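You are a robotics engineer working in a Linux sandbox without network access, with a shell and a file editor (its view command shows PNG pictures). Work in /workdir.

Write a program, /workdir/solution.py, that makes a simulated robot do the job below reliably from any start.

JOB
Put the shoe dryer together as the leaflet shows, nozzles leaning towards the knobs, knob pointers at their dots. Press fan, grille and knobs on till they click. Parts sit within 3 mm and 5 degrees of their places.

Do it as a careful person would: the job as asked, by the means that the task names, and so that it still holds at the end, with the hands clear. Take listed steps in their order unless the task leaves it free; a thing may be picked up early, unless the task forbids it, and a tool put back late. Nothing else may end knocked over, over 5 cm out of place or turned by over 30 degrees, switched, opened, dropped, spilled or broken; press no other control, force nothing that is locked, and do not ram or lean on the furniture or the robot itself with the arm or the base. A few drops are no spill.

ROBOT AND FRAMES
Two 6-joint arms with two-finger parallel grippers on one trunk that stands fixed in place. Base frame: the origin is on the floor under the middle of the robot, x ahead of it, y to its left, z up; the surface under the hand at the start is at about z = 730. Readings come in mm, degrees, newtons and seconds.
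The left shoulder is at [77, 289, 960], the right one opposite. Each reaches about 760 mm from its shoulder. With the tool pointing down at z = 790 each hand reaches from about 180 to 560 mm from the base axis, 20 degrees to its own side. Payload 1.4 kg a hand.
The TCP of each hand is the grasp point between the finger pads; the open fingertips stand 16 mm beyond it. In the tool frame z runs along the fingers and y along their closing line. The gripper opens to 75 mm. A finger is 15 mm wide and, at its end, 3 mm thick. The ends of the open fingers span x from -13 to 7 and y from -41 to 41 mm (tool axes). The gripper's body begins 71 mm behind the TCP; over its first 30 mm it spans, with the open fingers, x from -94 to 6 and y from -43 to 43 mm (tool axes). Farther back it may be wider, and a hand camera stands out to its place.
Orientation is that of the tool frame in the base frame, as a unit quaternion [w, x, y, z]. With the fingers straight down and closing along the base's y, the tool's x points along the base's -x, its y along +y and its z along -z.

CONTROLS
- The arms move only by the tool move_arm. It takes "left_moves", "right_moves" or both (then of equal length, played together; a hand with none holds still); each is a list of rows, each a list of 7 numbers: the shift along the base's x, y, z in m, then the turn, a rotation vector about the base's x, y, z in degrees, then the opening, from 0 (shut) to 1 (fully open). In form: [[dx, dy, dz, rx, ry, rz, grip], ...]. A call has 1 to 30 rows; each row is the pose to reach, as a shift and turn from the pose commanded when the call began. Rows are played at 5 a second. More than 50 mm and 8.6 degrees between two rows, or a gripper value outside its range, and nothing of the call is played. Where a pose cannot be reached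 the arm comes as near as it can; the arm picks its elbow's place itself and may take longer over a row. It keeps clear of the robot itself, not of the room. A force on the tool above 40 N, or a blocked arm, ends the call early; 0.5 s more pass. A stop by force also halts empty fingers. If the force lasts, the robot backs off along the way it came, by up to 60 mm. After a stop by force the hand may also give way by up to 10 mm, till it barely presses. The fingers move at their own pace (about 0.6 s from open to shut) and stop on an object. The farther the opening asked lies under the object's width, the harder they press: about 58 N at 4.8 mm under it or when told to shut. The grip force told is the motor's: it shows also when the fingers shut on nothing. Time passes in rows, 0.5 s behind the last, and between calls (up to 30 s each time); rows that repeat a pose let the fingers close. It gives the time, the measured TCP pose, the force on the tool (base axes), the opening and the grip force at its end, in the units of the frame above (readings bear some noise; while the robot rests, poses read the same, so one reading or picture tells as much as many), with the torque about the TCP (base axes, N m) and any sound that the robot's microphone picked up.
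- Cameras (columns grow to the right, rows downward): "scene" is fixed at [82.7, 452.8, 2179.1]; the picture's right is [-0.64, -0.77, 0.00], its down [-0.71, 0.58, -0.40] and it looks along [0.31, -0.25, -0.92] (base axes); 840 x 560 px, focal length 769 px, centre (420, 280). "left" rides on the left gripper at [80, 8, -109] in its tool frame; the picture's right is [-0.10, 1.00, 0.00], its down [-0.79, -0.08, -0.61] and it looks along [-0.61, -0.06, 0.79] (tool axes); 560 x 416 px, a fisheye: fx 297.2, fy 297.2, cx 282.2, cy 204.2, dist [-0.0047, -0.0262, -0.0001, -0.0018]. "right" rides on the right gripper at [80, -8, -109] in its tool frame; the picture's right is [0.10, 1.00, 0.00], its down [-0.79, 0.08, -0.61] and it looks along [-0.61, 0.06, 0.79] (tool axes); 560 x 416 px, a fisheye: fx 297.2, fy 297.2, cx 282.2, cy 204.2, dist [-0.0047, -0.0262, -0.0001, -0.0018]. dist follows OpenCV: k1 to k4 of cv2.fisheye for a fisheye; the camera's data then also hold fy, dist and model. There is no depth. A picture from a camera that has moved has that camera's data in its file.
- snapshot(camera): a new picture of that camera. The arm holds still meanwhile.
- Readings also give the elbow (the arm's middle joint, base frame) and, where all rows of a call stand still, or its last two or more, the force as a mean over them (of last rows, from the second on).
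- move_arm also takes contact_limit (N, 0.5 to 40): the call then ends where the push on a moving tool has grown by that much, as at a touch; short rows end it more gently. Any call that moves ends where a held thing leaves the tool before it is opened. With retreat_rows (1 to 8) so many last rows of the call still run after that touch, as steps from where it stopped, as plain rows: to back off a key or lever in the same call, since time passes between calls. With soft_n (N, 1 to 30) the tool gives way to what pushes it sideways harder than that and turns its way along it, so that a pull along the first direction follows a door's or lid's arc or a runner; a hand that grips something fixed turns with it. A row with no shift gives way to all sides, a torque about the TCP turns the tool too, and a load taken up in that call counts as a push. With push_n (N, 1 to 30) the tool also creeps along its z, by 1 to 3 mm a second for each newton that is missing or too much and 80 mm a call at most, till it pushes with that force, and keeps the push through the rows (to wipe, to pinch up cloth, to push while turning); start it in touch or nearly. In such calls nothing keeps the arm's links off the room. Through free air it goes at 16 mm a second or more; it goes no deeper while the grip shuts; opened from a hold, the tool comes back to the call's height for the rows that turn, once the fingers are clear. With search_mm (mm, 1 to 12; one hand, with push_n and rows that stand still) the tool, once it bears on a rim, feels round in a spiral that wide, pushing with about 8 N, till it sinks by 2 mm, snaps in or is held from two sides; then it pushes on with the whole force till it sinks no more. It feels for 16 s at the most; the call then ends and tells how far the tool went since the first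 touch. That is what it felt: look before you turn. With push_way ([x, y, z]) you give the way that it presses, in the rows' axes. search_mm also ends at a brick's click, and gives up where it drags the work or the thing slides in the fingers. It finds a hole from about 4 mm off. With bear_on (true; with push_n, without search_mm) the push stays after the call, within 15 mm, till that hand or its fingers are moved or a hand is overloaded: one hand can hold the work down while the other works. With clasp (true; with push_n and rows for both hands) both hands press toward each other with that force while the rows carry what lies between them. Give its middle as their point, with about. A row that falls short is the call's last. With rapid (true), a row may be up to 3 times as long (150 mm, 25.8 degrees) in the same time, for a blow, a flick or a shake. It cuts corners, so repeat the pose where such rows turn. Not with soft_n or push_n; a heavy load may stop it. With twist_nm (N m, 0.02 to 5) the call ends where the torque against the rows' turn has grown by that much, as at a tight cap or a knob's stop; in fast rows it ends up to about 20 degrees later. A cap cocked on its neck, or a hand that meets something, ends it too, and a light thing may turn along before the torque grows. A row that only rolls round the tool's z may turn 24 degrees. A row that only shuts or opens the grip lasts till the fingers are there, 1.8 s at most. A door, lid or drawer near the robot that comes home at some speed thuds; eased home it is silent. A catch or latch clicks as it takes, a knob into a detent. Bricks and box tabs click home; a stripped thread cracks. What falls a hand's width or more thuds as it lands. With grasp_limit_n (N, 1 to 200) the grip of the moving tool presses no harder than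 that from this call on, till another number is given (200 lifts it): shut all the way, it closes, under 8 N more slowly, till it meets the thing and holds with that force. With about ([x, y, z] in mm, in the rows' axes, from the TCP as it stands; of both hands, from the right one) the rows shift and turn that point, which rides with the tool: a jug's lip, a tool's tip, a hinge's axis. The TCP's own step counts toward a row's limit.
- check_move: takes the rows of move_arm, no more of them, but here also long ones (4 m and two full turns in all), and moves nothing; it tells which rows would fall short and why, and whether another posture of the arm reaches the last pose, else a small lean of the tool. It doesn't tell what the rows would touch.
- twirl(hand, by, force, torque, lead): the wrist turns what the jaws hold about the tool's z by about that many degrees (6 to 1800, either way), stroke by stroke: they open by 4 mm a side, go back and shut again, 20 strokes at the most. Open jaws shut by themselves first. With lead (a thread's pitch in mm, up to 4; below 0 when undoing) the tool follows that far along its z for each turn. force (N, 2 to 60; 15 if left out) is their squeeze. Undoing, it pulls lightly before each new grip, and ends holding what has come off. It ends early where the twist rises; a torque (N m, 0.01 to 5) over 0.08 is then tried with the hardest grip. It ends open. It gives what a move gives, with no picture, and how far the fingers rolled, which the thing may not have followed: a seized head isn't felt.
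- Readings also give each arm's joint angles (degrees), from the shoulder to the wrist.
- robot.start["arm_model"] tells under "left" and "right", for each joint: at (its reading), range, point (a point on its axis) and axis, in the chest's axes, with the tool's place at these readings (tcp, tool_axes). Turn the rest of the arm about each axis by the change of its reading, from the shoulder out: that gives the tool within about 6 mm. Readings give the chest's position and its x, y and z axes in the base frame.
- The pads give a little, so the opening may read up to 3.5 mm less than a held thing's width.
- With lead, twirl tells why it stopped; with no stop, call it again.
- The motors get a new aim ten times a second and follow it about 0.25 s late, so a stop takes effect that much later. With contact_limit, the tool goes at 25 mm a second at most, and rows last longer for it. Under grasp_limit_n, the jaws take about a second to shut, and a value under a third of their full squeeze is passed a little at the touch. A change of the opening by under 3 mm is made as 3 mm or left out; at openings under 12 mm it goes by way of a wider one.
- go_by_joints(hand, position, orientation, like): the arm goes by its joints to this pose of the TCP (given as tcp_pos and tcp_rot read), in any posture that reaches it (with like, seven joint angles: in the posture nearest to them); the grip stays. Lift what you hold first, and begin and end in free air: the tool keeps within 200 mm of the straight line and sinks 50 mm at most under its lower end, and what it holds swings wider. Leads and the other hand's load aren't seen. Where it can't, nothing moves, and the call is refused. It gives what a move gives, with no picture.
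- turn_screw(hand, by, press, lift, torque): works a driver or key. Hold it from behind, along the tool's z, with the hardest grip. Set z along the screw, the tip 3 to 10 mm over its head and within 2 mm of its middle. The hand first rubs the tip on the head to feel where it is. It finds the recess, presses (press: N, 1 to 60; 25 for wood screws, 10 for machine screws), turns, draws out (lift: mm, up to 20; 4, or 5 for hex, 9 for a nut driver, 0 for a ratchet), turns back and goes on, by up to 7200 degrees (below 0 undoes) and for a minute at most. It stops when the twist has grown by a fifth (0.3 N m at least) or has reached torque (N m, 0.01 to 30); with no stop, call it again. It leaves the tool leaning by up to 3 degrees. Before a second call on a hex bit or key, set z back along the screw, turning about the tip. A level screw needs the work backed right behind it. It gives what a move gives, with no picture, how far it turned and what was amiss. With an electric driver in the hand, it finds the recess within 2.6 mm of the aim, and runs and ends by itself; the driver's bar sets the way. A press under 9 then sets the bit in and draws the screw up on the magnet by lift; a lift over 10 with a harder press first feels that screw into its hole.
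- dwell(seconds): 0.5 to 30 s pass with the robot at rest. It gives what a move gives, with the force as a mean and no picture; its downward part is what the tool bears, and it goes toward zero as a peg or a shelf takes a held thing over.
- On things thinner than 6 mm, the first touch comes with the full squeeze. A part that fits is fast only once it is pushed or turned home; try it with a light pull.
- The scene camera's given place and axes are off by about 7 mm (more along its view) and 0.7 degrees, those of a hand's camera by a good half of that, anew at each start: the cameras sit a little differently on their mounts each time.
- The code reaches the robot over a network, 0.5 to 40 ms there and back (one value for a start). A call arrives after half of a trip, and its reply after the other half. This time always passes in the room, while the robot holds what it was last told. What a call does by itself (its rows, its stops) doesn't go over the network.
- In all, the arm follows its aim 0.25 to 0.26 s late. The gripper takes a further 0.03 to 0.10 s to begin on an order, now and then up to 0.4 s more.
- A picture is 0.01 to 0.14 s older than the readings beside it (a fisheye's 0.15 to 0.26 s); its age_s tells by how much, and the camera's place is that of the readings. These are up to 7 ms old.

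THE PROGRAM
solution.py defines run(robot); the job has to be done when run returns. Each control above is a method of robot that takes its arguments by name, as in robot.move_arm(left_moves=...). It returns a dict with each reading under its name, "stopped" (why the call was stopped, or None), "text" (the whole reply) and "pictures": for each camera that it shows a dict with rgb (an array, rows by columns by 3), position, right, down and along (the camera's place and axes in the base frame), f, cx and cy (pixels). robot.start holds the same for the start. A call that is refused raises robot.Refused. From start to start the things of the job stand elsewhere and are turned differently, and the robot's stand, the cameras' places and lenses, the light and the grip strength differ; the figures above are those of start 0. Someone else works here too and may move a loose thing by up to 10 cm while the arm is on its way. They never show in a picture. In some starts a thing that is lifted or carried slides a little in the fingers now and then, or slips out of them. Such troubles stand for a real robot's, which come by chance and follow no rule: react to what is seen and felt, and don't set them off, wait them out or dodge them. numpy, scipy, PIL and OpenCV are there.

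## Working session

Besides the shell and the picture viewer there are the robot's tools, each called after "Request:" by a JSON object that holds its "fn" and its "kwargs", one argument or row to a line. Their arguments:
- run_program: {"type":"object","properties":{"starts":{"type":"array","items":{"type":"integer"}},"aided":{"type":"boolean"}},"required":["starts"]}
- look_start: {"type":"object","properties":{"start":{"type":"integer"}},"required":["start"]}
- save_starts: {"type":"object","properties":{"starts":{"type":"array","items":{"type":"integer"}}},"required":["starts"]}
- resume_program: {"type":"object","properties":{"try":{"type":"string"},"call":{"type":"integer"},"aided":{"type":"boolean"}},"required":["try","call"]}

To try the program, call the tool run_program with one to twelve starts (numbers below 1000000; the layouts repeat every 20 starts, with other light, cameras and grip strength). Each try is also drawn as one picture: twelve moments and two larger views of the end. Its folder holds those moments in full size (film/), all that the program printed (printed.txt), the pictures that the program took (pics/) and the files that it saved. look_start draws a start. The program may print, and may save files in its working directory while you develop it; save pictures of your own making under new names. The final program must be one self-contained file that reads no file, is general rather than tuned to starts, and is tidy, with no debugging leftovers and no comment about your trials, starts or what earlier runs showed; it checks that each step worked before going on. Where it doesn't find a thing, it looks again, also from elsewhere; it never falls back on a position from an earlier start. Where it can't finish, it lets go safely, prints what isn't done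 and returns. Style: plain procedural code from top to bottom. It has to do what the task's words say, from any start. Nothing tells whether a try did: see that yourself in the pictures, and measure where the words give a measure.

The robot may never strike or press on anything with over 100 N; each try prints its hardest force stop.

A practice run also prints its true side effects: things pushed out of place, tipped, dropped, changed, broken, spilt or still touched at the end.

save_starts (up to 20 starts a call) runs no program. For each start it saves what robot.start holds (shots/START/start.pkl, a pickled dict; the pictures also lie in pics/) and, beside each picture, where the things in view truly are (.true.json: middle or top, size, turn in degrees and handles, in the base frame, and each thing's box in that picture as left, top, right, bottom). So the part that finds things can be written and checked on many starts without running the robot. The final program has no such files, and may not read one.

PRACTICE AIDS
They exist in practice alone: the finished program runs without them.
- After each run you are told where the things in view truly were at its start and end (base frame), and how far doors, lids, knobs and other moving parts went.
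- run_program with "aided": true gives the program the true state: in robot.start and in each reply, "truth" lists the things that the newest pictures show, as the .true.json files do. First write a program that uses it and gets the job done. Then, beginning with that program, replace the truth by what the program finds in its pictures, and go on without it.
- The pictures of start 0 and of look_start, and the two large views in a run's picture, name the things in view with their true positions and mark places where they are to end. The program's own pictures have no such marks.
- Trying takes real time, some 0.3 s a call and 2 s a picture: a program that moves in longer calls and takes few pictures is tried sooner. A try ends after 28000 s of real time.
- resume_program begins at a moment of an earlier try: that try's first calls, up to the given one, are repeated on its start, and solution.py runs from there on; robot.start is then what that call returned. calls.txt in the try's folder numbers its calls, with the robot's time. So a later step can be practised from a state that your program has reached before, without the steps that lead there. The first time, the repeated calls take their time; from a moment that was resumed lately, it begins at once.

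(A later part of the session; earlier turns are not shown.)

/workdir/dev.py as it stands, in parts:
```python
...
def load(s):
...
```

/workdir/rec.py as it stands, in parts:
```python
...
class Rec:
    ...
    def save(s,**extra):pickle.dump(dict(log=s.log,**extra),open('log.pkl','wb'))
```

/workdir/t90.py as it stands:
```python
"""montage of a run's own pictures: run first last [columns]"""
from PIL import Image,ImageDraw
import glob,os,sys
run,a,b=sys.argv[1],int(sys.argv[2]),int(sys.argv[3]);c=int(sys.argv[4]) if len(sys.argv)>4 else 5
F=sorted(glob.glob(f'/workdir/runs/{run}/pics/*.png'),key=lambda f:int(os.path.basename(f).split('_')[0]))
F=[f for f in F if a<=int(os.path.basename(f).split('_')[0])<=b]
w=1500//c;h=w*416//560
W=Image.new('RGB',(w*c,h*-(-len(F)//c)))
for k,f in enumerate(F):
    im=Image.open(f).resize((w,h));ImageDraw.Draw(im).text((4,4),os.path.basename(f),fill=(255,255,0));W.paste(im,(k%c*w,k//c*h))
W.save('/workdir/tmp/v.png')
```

Request:
{"fn": "run_program", "kwargs": {
  "starts": [156,143,144,145,146,147]
}}

```text
start 156: the program ran to its end; ended at 1821 s after 993 calls; force stops 0; side effects: none; picture: runs/044_start156/film.png
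truly, at the start (base frame, mm): long duct middle [598.0, 339.0, 781.0], turned 12.0 degrees; dryer nozzle middle [533.0, -232.0, 784.0], turned -101.0 degrees; long duct middle [489.0, 231.0, 792.0], turned -90.0 degrees; dryer nozzle middle [528.0, -407.0, 751.0], turned 69.0 degrees; long duct middle [623.0, 197.0, 755.0], turned -93.0 degrees; dryer nozzle middle [491.0, -209.0, 760.0], turned -132.0 degrees; long duct middle [392.0, 406.0, 792.0], turned -103.0 degrees; dryer nozzle middle [384.0, -362.0, 757.0], turned 104.0 degrees; short duct middle [405.0, 259.0, 781.0], turned -117.0 degrees; charcoal cartridge middle [274.0, 344.0, 763.0], turned 142.0 degrees; short duct middle [610.0, 256.0, 769.0], turned -176.0 degrees; charcoal cartridge middle [304.0, 290.0, 763.0], turned -31.0 degrees; dust filter middle [280.0, -310.0, 748.0], turned 97.0 degrees; heat knob middle [260.0, 79.0, 750.0], turned 119.0 degrees; timer knob middle [232.0, 37.0, 742.0], turned 88.0 degrees; fan wheel middle [263.0, -94.0, 753.0], turned -71.0 degrees
truly, at the end (base frame, mm): long duct middle [400.0, -57.0, 832.0], turned -89.0 degrees; dryer nozzle middle [386.0, -57.0, 909.0], turned -89.0 degrees; long duct middle [400.0, 139.0, 832.0], turned -89.0 degrees; dryer nozzle middle [485.0, -58.0, 969.0], turned -87.0 degrees; long duct middle [498.0, -57.0, 832.0], turned -89.0 degrees; dryer nozzle middle [387.0, 139.0, 909.0], turned -89.0 degrees; long duct middle [498.0, 139.0, 832.0], turned -89.0 degrees; dryer nozzle middle [485.0, 139.0, 969.0], turned -89.0 degrees; short duct middle [498.0, -57.0, 905.0], turned -89.0 degrees; charcoal cartridge middle [466.0, 99.0, 793.0], turned 89.0 degrees; short duct middle [499.0, 139.0, 905.0], turned 91.0 degrees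; charcoal cartridge middle [466.0, -17.0, 793.0], turned -90.0 degrees; dust filter middle [470.0, 42.0, 796.0], turned 165.0 degrees; heat knob middle [392.0, 73.0, 808.0], turned -90.0 degrees; timer knob middle [392.0, 9.0, 808.0], turned -90.0 degrees; fan grille middle [470.0, 41.0, 808.0], turned -22.0 degrees
The shoe dryer is put together.

start 143: the program ran to its end; ended at 2126 s after 1164 calls; force stops 0; side effects: none; picture: runs/044_start143/film.png
truly, at the start (base frame, mm): long duct middle [644.0, 387.0, 781.0], turned -16.0 degrees; dryer nozzle middle [543.0, -250.0, 784.0], turned 90.0 degrees; long duct middle [663.0, 308.0, 748.0], turned 132.0 degrees; dryer nozzle middle [618.0, -294.0, 784.0], turned 4.0 degrees; long duct middle [671.0, 175.0, 763.0], turned 82.0 degrees; dryer nozzle middle [467.0, -219.0, 784.0], turned 92.0 degrees; long duct middle [492.0, 469.0, 748.0], turned -100.0 degrees; dryer nozzle middle [456.0, -294.0, 784.0], turned 38.0 degrees; short duct middle [444.0, 222.0, 780.0], turned -171.0 degrees; charcoal cartridge middle [458.0, 328.0, 763.0], turned -15.0 degrees; short duct middle [535.0, 239.0, 781.0], turned -134.0 degrees; charcoal cartridge middle [316.0, 261.0, 763.0], turned -43.0 degrees; dust filter middle [344.0, -384.0, 748.0], turned 76.0 degrees; heat knob middle [328.0, 27.0, 750.0], turned -64.0 degrees; timer knob middle [290.0, -66.0, 742.0], turned 79.0 degrees; fan wheel middle [670.0, -204.0, 742.0], turned 83.0 degrees
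truly, at the end (base frame, mm): long duct middle [450.0, 89.0, 832.0], turned -90.0 degrees; dryer nozzle middle [535.0, -107.0, 969.0], turned -87.0 degrees; long duct middle [548.0, -107.0, 832.0], turned 90.0 degrees; dryer nozzle middle [436.0, 89.0, 909.0], turned -90.0 degrees; long duct middle [548.0, 89.0, 832.0], turned 90.0 degrees; dryer nozzle middle [534.0, 89.0, 969.0], turned -88.0 degrees; long duct middle [450.0, -107.0, 832.0], turned 90.0 degrees; dryer nozzle middle [436.0, -108.0, 909.0], turned -90.0 degrees; short duct middle [548.0, 90.0, 905.0], turned -89.0 degrees; charcoal cartridge middle [516.0, -67.0, 793.0], turned -90.0 degrees; short duct middle [548.0, -107.0, 905.0], turned -89.0 degrees; charcoal cartridge middle [516.0, 49.0, 793.0], turned -90.0 degrees; dust filter middle [520.0, -10.0, 796.0], turned 50.0 degrees; heat knob middle [442.0, 23.0, 808.0], turned -90.0 degrees; timer knob middle [442.0, -41.0, 808.0], turned -89.0 degrees; fan grille middle [520.0, -9.0, 808.0], turned -90.0 degrees
The shoe dryer is put together.

start 144: the program ran to its end; ended at 957 s after 477 calls; force stops 0; side effects: none; picture: runs/044_start144/film.png
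truly, at the start (base frame, mm): long duct middle [608.0, 430.0, 781.0], turned 87.0 degrees; dryer nozzle middle [525.0, -174.0, 786.0], turned -90.0 degrees; long duct middle [528.0, 311.0, 794.0], turned -90.0 degrees; dryer nozzle middle [551.0, -239.0, 784.0], turned -68.0 degrees; long duct middle [659.0, 70.0, 748.0], turned 22.0 degrees; dryer nozzle middle [351.0, -177.0, 784.0], turned 24.0 degrees; long duct middle [382.0, 360.0, 792.0], turned 111.0 degrees; dryer nozzle middle [430.0, -299.0, 786.0], turned -90.0 degrees; short duct middle [314.0, 92.0, 780.0], turned -96.0 degrees; charcoal cartridge middle [281.0, 371.0, 763.0], turned 156.0 degrees; short duct middle [608.0, 324.0, 769.0], turned -105.0 degrees; charcoal cartridge middle [609.0, 262.0, 752.0], turned -133.0 degrees; dust filter middle [258.0, -288.0, 748.0], turned 135.0 degrees; heat knob middle [230.0, 124.0, 742.0], turned -94.0 degrees; timer knob middle [268.0, -72.0, 750.0], turned -160.0 degrees; fan wheel middle [256.0, -167.0, 753.0], turned 6.0 degrees
truly, at the end (base frame, mm): long duct middle [608.0, 430.0, 781.0], turned 87.0 degrees; dryer nozzle middle [525.0, -174.0, 786.0], turned -90.0 degrees; long duct middle [528.0, 311.0, 794.0], turned -90.0 degrees; dryer nozzle middle [551.0, -239.0, 784.0], turned -68.0 degrees; long duct middle [659.0, 70.0, 748.0], turned 22.0 degrees; dryer nozzle middle [351.0, -177.0, 784.0], turned 24.0 degrees; long duct middle [382.0, 360.0, 792.0], turned 111.0 degrees; dryer nozzle middle [430.0, -299.0, 786.0], turned -90.0 degrees; short duct middle [314.0, 92.0, 780.0], turned -95.0 degrees; charcoal cartridge middle [466.0, 100.0, 793.0], turned 90.0 degrees; short duct middle [608.0, 324.0, 769.0], turned -105.0 degrees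; charcoal cartridge middle [466.0, -17.0, 793.0], turned 90.0 degrees; dust filter middle [470.0, 40.0, 796.0], turned -148.0 degrees; timer knob middle [268.0, -72.0, 750.0], turned -160.0 degrees; fan grille middle [470.0, 41.0, 808.0], turned -114.0 degrees
Not done: a heat knob is not fitted; a timer knob is not fitted; a long duct is not fitted; a short duct is not fitted; a nozzle is not fitted

start 145: the program ran to its end; ended at 1459 s after 812 calls; force stops 0; side effects: none; picture: runs/044_start145/film.png
truly, at the start (base frame, mm): long duct middle [463.0, 429.0, 792.0], turned 0.0 degrees; dryer nozzle middle [523.0, -104.0, 784.0], turned 86.0 degrees; long duct middle [313.0, 227.0, 792.0], turned -56.0 degrees; dryer nozzle middle [617.0, -242.0, 741.0], turned 105.0 degrees; long duct middle [559.0, 149.0, 781.0], turned 81.0 degrees; dryer nozzle middle [409.0, -228.0, 784.0], turned 172.0 degrees; long duct middle [331.0, 526.0, 748.0], turned -116.0 degrees; dryer nozzle middle [379.0, -299.0, 786.0], turned -90.0 degrees; short duct middle [348.0, 295.0, 780.0], turned -167.0 degrees; charcoal cartridge middle [215.0, 415.0, 763.0], turned 162.0 degrees; short duct middle [541.0, 301.0, 769.0], turned -6.0 degrees; charcoal cartridge middle [438.0, 209.0, 763.0], turned -155.0 degrees; dust filter middle [273.0, -325.0, 748.0], turned 172.0 degrees; heat knob middle [283.0, 83.0, 750.0], turned 160.0 degrees; timer knob middle [217.0, -16.0, 750.0], turned -119.0 degrees; fan wheel middle [214.0, -196.0, 753.0], turned 21.0 degrees
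truly, at the end (base frame, mm): long duct middle [350.0, 139.0, 832.0], turned -90.0 degrees; dryer nozzle middle [435.0, 138.0, 969.0], turned -90.0 degrees; long duct middle [448.0, 139.0, 832.0], turned -90.0 degrees; dryer nozzle middle [337.0, 138.0, 909.0], turned -90.0 degrees; long duct middle [350.0, -57.0, 832.0], turned 90.0 degrees; dryer nozzle middle [337.0, -58.0, 909.0], turned -90.0 degrees; long duct middle [448.0, -57.0, 832.0], turned -90.0 degrees; dryer nozzle middle [435.0, -56.0, 969.0], turned -90.0 degrees; short duct middle [448.0, -57.0, 905.0], turned -90.0 degrees; charcoal cartridge middle [416.0, 99.0, 793.0], turned 90.0 degrees; short duct middle [448.0, 139.0, 905.0], turned -90.0 degrees; charcoal cartridge middle [416.0, -17.0, 793.0], turned -90.0 degrees; dust filter middle [420.0, 41.0, 796.0], turned 66.0 degrees; heat knob middle [342.0, 73.0, 808.0], turned -89.0 degrees; timer knob middle [342.0, 9.0, 808.0], turned -91.0 degrees; fan grille middle [420.0, 41.0, 808.0], turned -62.0 degrees
The shoe dryer is put together.

start 146: the program ran to its end; ended at 1253 s after 738 calls; force stops 0; side effects: none; picture: runs/044_start146/film.png
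truly, at the start (base frame, mm): long duct middle [579.0, 466.0, 748.0], turned 118.0 degrees; dryer nozzle middle [662.0, -221.0, 773.0], turned -125.0 degrees; long duct middle [578.0, 261.0, 794.0], turned -90.0 degrees; dryer nozzle middle [648.0, -335.0, 773.0], turned 179.0 degrees; long duct middle [322.0, 273.0, 792.0], turned 50.0 degrees; dryer nozzle middle [480.0, -272.0, 784.0], turned 175.0 degrees; long duct middle [386.0, 380.0, 792.0], turned 125.0 degrees; dryer nozzle middle [530.0, -386.0, 784.0], turned -12.0 degrees; short duct middle [642.0, 197.0, 769.0], turned 14.0 degrees; charcoal cartridge middle [329.0, 375.0, 763.0], turned -28.0 degrees; short duct middle [659.0, 34.0, 769.0], turned 38.0 degrees; charcoal cartridge middle [429.0, 203.0, 763.0], turned -14.0 degrees; dust filter middle [354.0, -382.0, 748.0], turned -80.0 degrees; heat knob middle [307.0, 57.0, 750.0], turned -79.0 degrees; timer knob middle [336.0, -136.0, 750.0], turned 64.0 degrees; fan wheel middle [378.0, -209.0, 753.0], turned -90.0 degrees
truly, at the end (base frame, mm): long duct middle [548.0, -107.0, 832.0], turned 90.0 degrees; dryer nozzle middle [534.0, 89.0, 969.0], turned -89.0 degrees; long duct middle [548.0, 89.0, 832.0], turned -89.0 degrees; dryer nozzle middle [437.0, 89.0, 909.0], turned -89.0 degrees; long duct middle [450.0, 89.0, 832.0], turned 91.0 degrees; dryer nozzle middle [436.0, -107.0, 909.0], turned -89.0 degrees; long duct middle [450.0, -107.0, 832.0], turned 91.0 degrees; dryer nozzle middle [534.0, -108.0, 969.0], turned -90.0 degrees; short duct middle [548.0, -108.0, 905.0], turned -90.0 degrees; charcoal cartridge middle [516.0, 49.0, 793.0], turned -90.0 degrees; short duct middle [548.0, 89.0, 905.0], turned 91.0 degrees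; charcoal cartridge middle [516.0, -67.0, 793.0], turned -89.0 degrees; dust filter middle [519.0, -9.0, 796.0], turned -35.0 degrees; heat knob middle [442.0, 23.0, 808.0], turned -88.0 degrees; timer knob middle [442.0, -41.0, 808.0], turned -91.0 degrees; fan grille middle [520.0, -9.0, 808.0], turned 140.0 degrees
The shoe dryer is put together.

start 147: the program ran to its end; ended at 1831 s after 1037 calls; force stops 0; side effects: none; picture: runs/044_start147/film.png
truly, at the start (base frame, mm): long duct middle [593.0, 399.0, 781.0], turned 96.0 degrees; dryer nozzle middle [610.0, -157.0, 773.0], turned 147.0 degrees; long duct middle [401.0, 284.0, 793.0], turned 19.0 degrees; dryer nozzle middle [530.0, -312.0, 747.0], turned 91.0 degrees; long duct middle [282.0, 137.0, 792.0], turned -157.0 degrees; dryer nozzle middle [430.0, -124.0, 786.0], turned -90.0 degrees; long duct middle [379.0, 470.0, 792.0], turned 71.0 degrees; dryer nozzle middle [430.0, -249.0, 786.0], turned -90.0 degrees; short duct middle [486.0, 345.0, 781.0], turned 130.0 degrees; charcoal cartridge middle [386.0, 414.0, 763.0], turned 111.0 degrees; short duct middle [642.0, 125.0, 748.0], turned 169.0 degrees; charcoal cartridge middle [380.0, 340.0, 763.0], turned 176.0 degrees; dust filter middle [349.0, -288.0, 748.0], turned -5.0 degrees; heat knob middle [337.0, 206.0, 750.0], turned 73.0 degrees; timer knob middle [339.0, 39.0, 750.0], turned -173.0 degrees; fan wheel middle [605.0, -7.0, 742.0], turned -131.0 degrees
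truly, at the end (base frame, mm): long duct middle [498.0, -7.0, 832.0], turned 90.0 degrees; dryer nozzle middle [386.0, 190.0, 909.0], turned -91.0 degrees; long duct middle [400.0, -6.0, 832.0], turned -90.0 degrees; dryer nozzle middle [386.0, -6.0, 909.0], turned -90.0 degrees; long duct middle [400.0, 189.0, 832.0], turned -90.0 degrees; dryer nozzle middle [485.0, 190.0, 969.0], turned -90.0 degrees; long duct middle [498.0, 189.0, 832.0], turned 90.0 degrees; dryer nozzle middle [484.0, -8.0, 969.0], turned -89.0 degrees; short duct middle [498.0, 190.0, 905.0], turned 90.0 degrees; charcoal cartridge middle [465.0, 149.0, 793.0], turned 90.0 degrees; short duct middle [497.0, -7.0, 905.0], turned -89.0 degrees; charcoal cartridge middle [466.0, 33.0, 793.0], turned -90.0 degrees; dust filter middle [470.0, 92.0, 796.0], turned -45.0 degrees; heat knob middle [392.0, 123.0, 808.0], turned -91.0 degrees; timer knob middle [392.0, 59.0, 808.0], turned -91.0 degrees; fan grille middle [470.0, 91.0, 808.0], turned 87.0 degrees
The shoe dryer is put together.
```

```bash
cd /workdir; cmp solution.py tmp/built_043.py && echo same
```

```text
same
```

```bash
cd /workdir; cmp solution.py tmp/built_043.py && echo same; cat runs/044_start144/printed.txt; ls runs/044_start144/pics | grep png | sort -n | tail -100 | tr '\n' ' '; python3 t90.py 044_start144 270 400 6
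```

```text
same
Not done: a heat knob is not fitted; a timer knob is not fitted; a long duct is not fitted; a short duct is not fitted; a nozzle is not fitted
271_left.png 277_left.png 284_left.png 294_left.png 298_left.png 303_left.png 305_left.png 307_left.png 310_left.png 312_left.png 314_left.png 316_left.png 318_left.png 320_left.png 322_left.png 327_right.png 329_right.png 334_left.png 341_left.png 345_left.png 347_left.png 349_left.png 351_left.png 355_right.png 357_right.png 359_right.png 363_left.png 365_left.png 367_left.png 369_left.png 373_right.png 375_right.png 377_right.png 379_right.png 381_right.png 383_right.png 385_right.png 387_right.png 390_right.png 392_right.png 394_right.png 397_left.png 399_left.png 401_left.png 403_left.png 405_left.png 407_left.png 411_right.png 413_right.png 415_right.png 417_right.png 419_right.png 421_right.png 423_right.png 426_left.png 428_left.png 430_left.png 432_left.png 435_left.png 437_left.png 439_left.png 442_right.png 444_right.png 448_left.png 450_left.png 452_left.png 454_left.png 456_left.png 458_left.png 460_left.png 462_left.png 464_left.png 466_left.png 469_right.png 472_right.png 474_right.png 476_right.png 478_right.png 480_right.png 482_right.png 484_right.png 486_right.png 488_right.png 491_left.png 493_left.png 495_left.png 497_left.png 500_left.png 502_left.png 504_left.png 506_left.png 508_left.png 510_left.png 513_right.png 515_right.png 517_right.png 519_right.png 521_right.png 523_right.png 525_right.png 
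```

View /workdir/runs/044_start144/film.png

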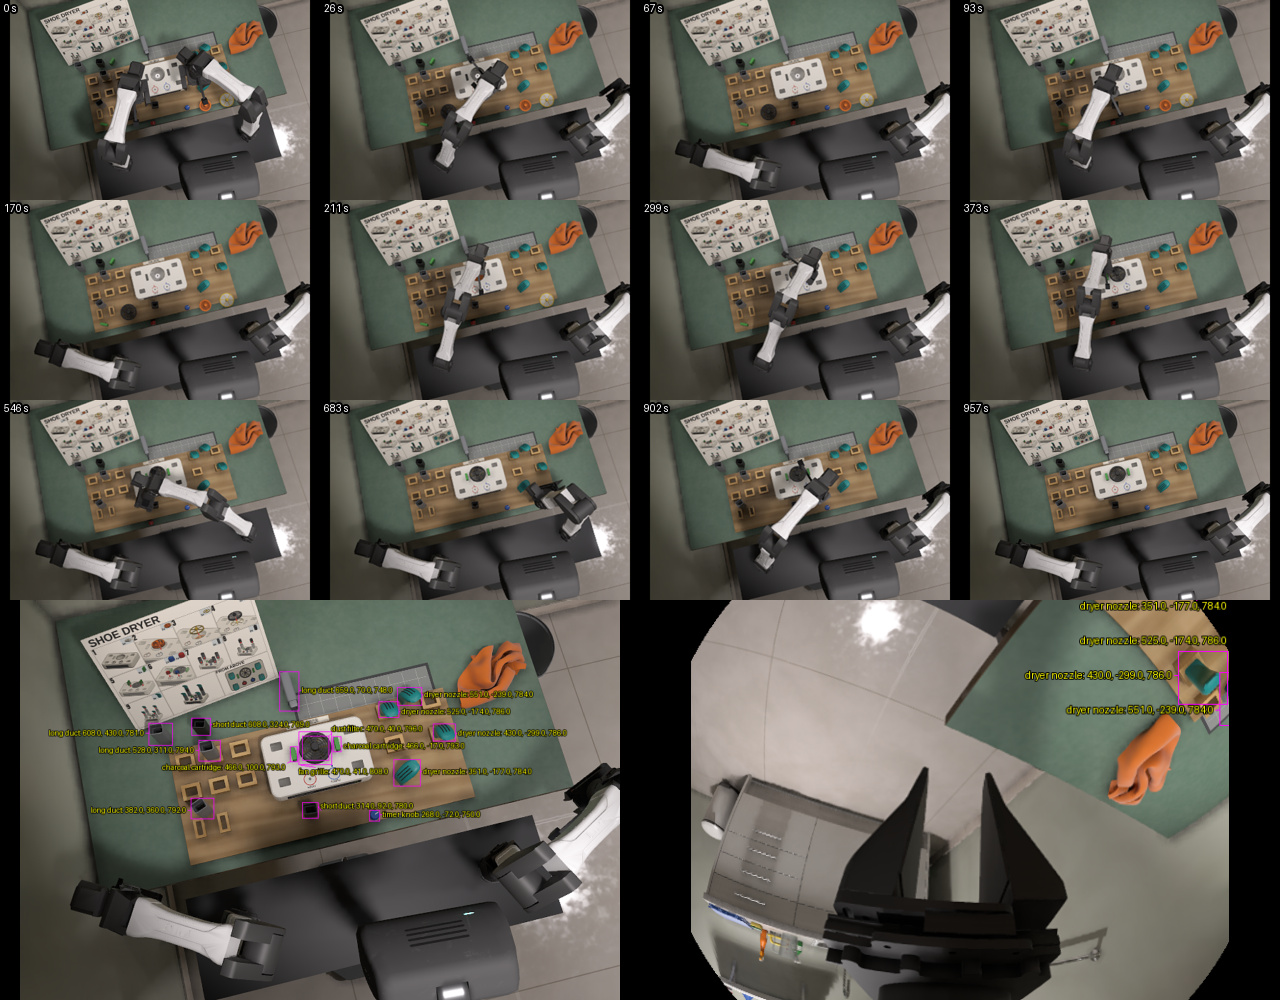

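View /workdir/tmp/v.png

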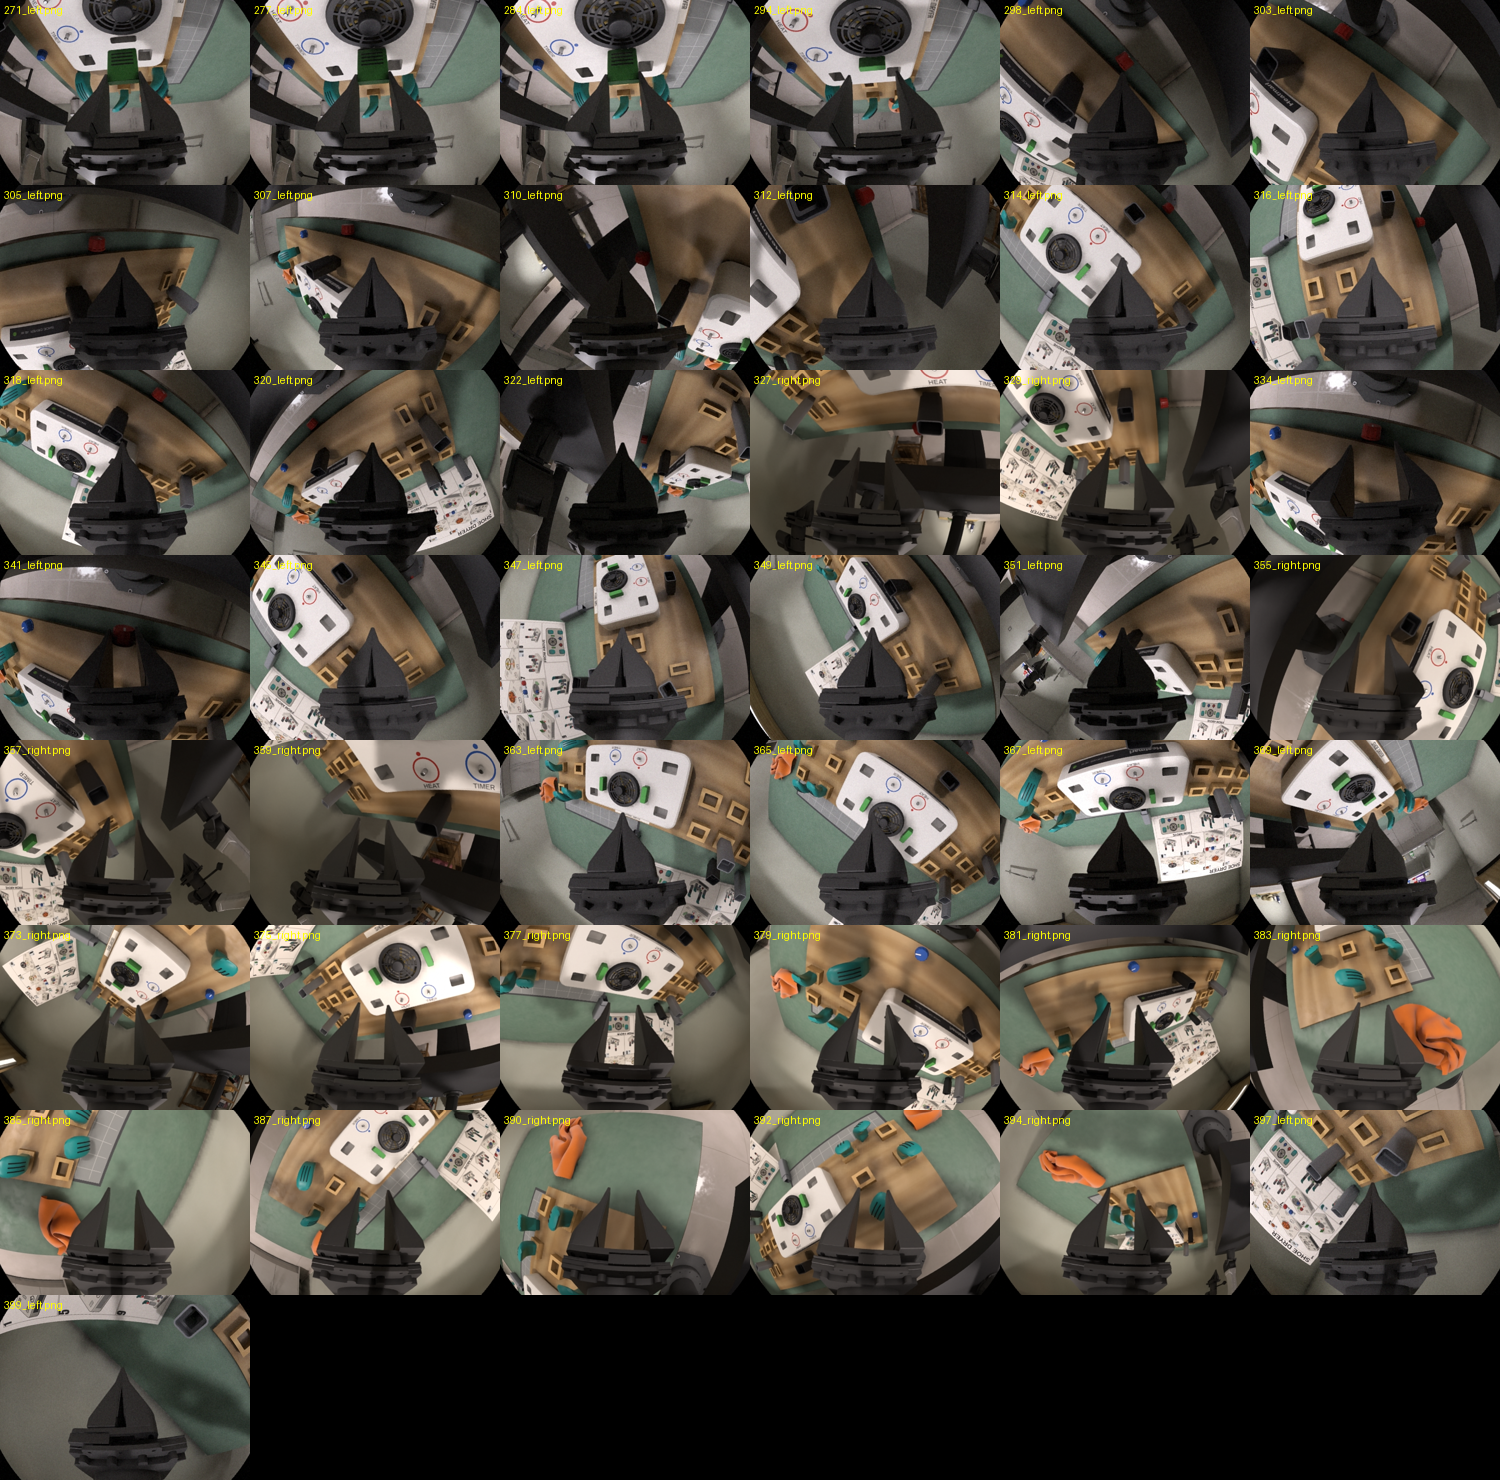

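```bash
cd /workdir; python3 - <<'E'
from PIL import Image,ImageDraw
import json
W=Image.new('RGB',(1680,832))
for k,f in enumerate(['334_left','341_left','345_left','347_left','349_left','355_right']):
    im=Image.open(f'runs/044_start144/pics/{f}.png').convert('RGB').point(lambda v:int(255*(v/255)**0.6))
    ImageDraw.Draw(im).text((4,4),f,fill=(255,255,0));W.paste(im,(k%3*560,k//3*416))
    print(f,json.load(open(f'runs/044_start144/pics/{f}.json'))['position'])
W.save('tmp/v2.png')
E
sed -n 292,316p runs/044_start144/calls.txt | tr '\n' ';'; echo
python3 -m py_compile solution.py && echo compiles; cmp solution.py runs/044_start147/solution.py && echo "same as the file that was tried"
grep -n "open(\|truth\|pickle\|imwrite\|np.load\|np.save" solution.py; grep -n "print(" solution.py; sed -n 1,20p solution.py
```

```text
334_left [184.2, 160.2, 914.2]
341_left [173.1, 147.9, 910.3]
345_left [299.5, 153.1, 1040.0]
347_left [389.3, 323.0, 1096.2]
349_left [160.2, 193.2, 1063.4]
355_right [265.3, 1.5, 998.6]
292 576.8 s move_arm;293 576.8 s snapshot;294 578.5 s move_arm;295 580.0 s move_arm;296 581.6 s move_arm;297 583.2 s move_arm;298 584.8 s move_arm;299 586.8 s move_arm;300 586.8 s snapshot;301 588.6 s move_arm;302 590.2 s move_arm;303 592.5 s move_arm;304 592.6 s snapshot;305 595.2 s move_arm;306 595.3 s snapshot;307 598.1 s move_arm;308 598.1 s snapshot;309 602.1 s move_arm;310 602.2 s snapshot;311 606.5 s move_arm;312 610.8 s move_arm;313 610.9 s snapshot;314 615.7 s move_arm;315 615.7 s snapshot;316 619.4 s move_arm;
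compiles
same as the file that was tried
486:        print('A move was refused:', refusal)
2548:    print('Not done: ' + '; '.join(undone) if undone else 'The shoe dryer is put together.')
"""Put the shoe dryer together with two arms and their hand cameras.

Lengths are in mm, angles in degrees, poses are 4 x 4 matrices. All work is done in the kit frame:
its origin is the middle of the top of the dryer's base, x points away from the knobs, z up.
"""
import re

import cv2
import numpy as np
from scipy.ndimage import gaussian_filter, uniform_filter1d
from scipy.optimize import least_squares, linear_sum_assignment
from scipy.spatial.transform import Rotation

inv = np.linalg.inv
norm = np.linalg.norm
X, Y, Z = 0, 1, 2
UP = np.array([0, 0, 1.0])


# ---------------------------------------------------------------- geometry
```

View /workdir/tmp/v2.png

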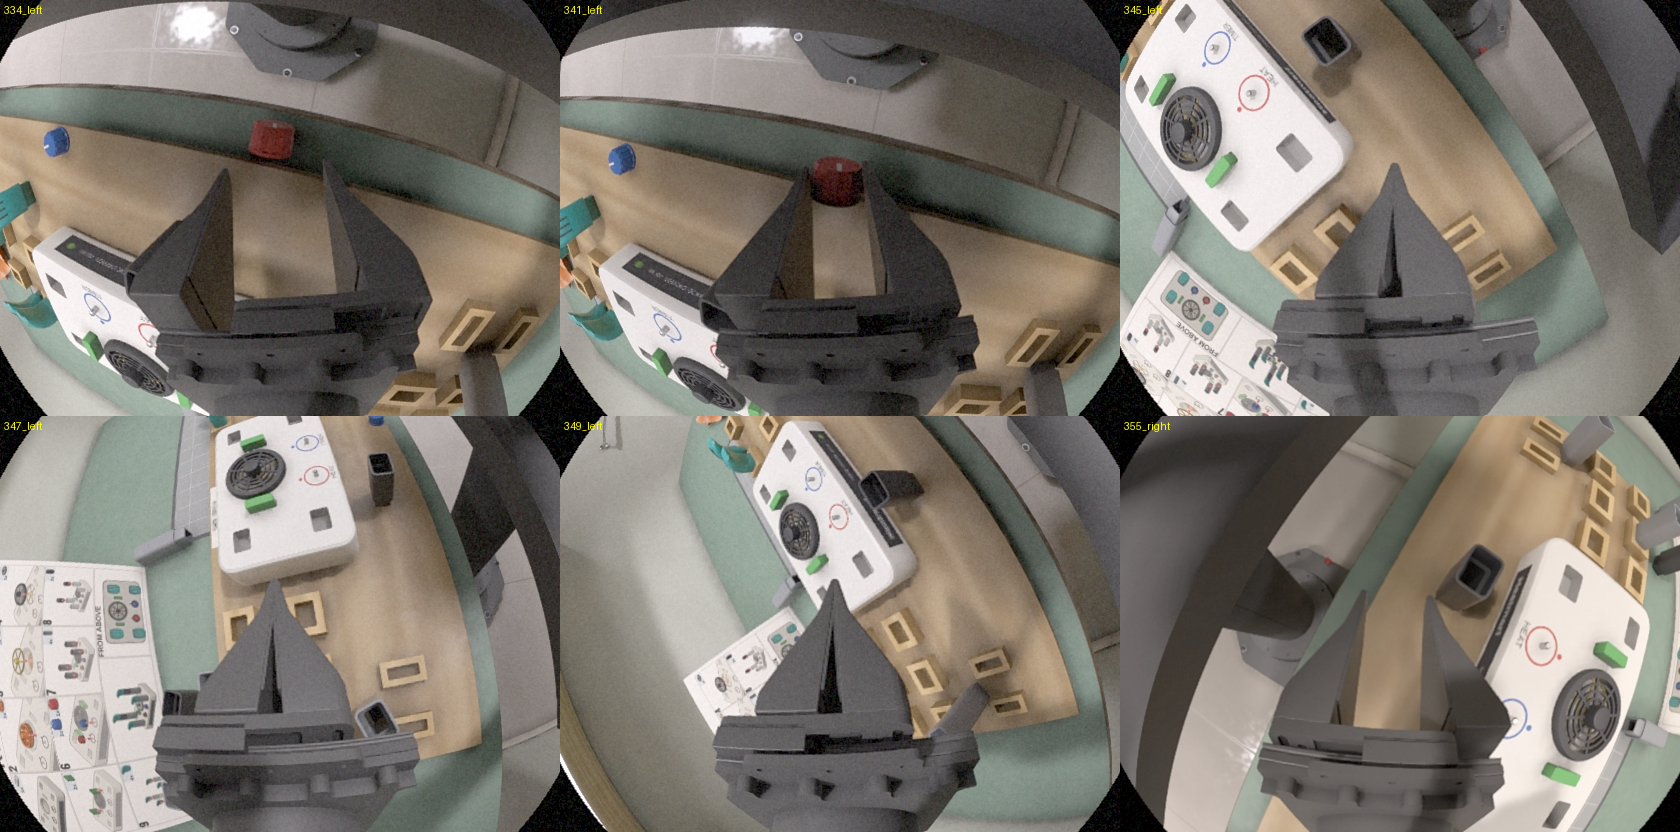

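View /workdir/runs/044_start156/film.png

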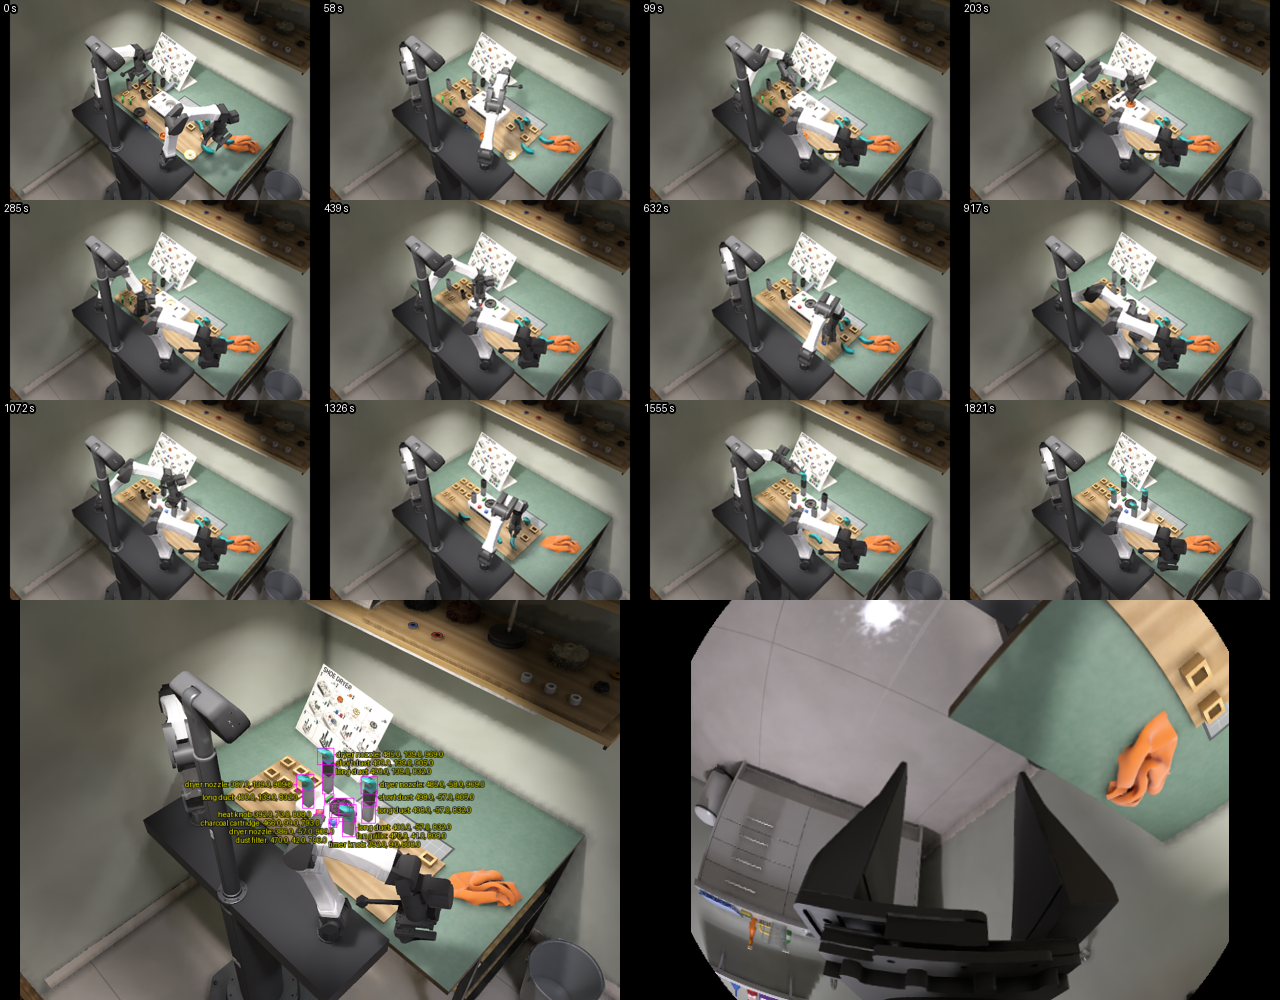

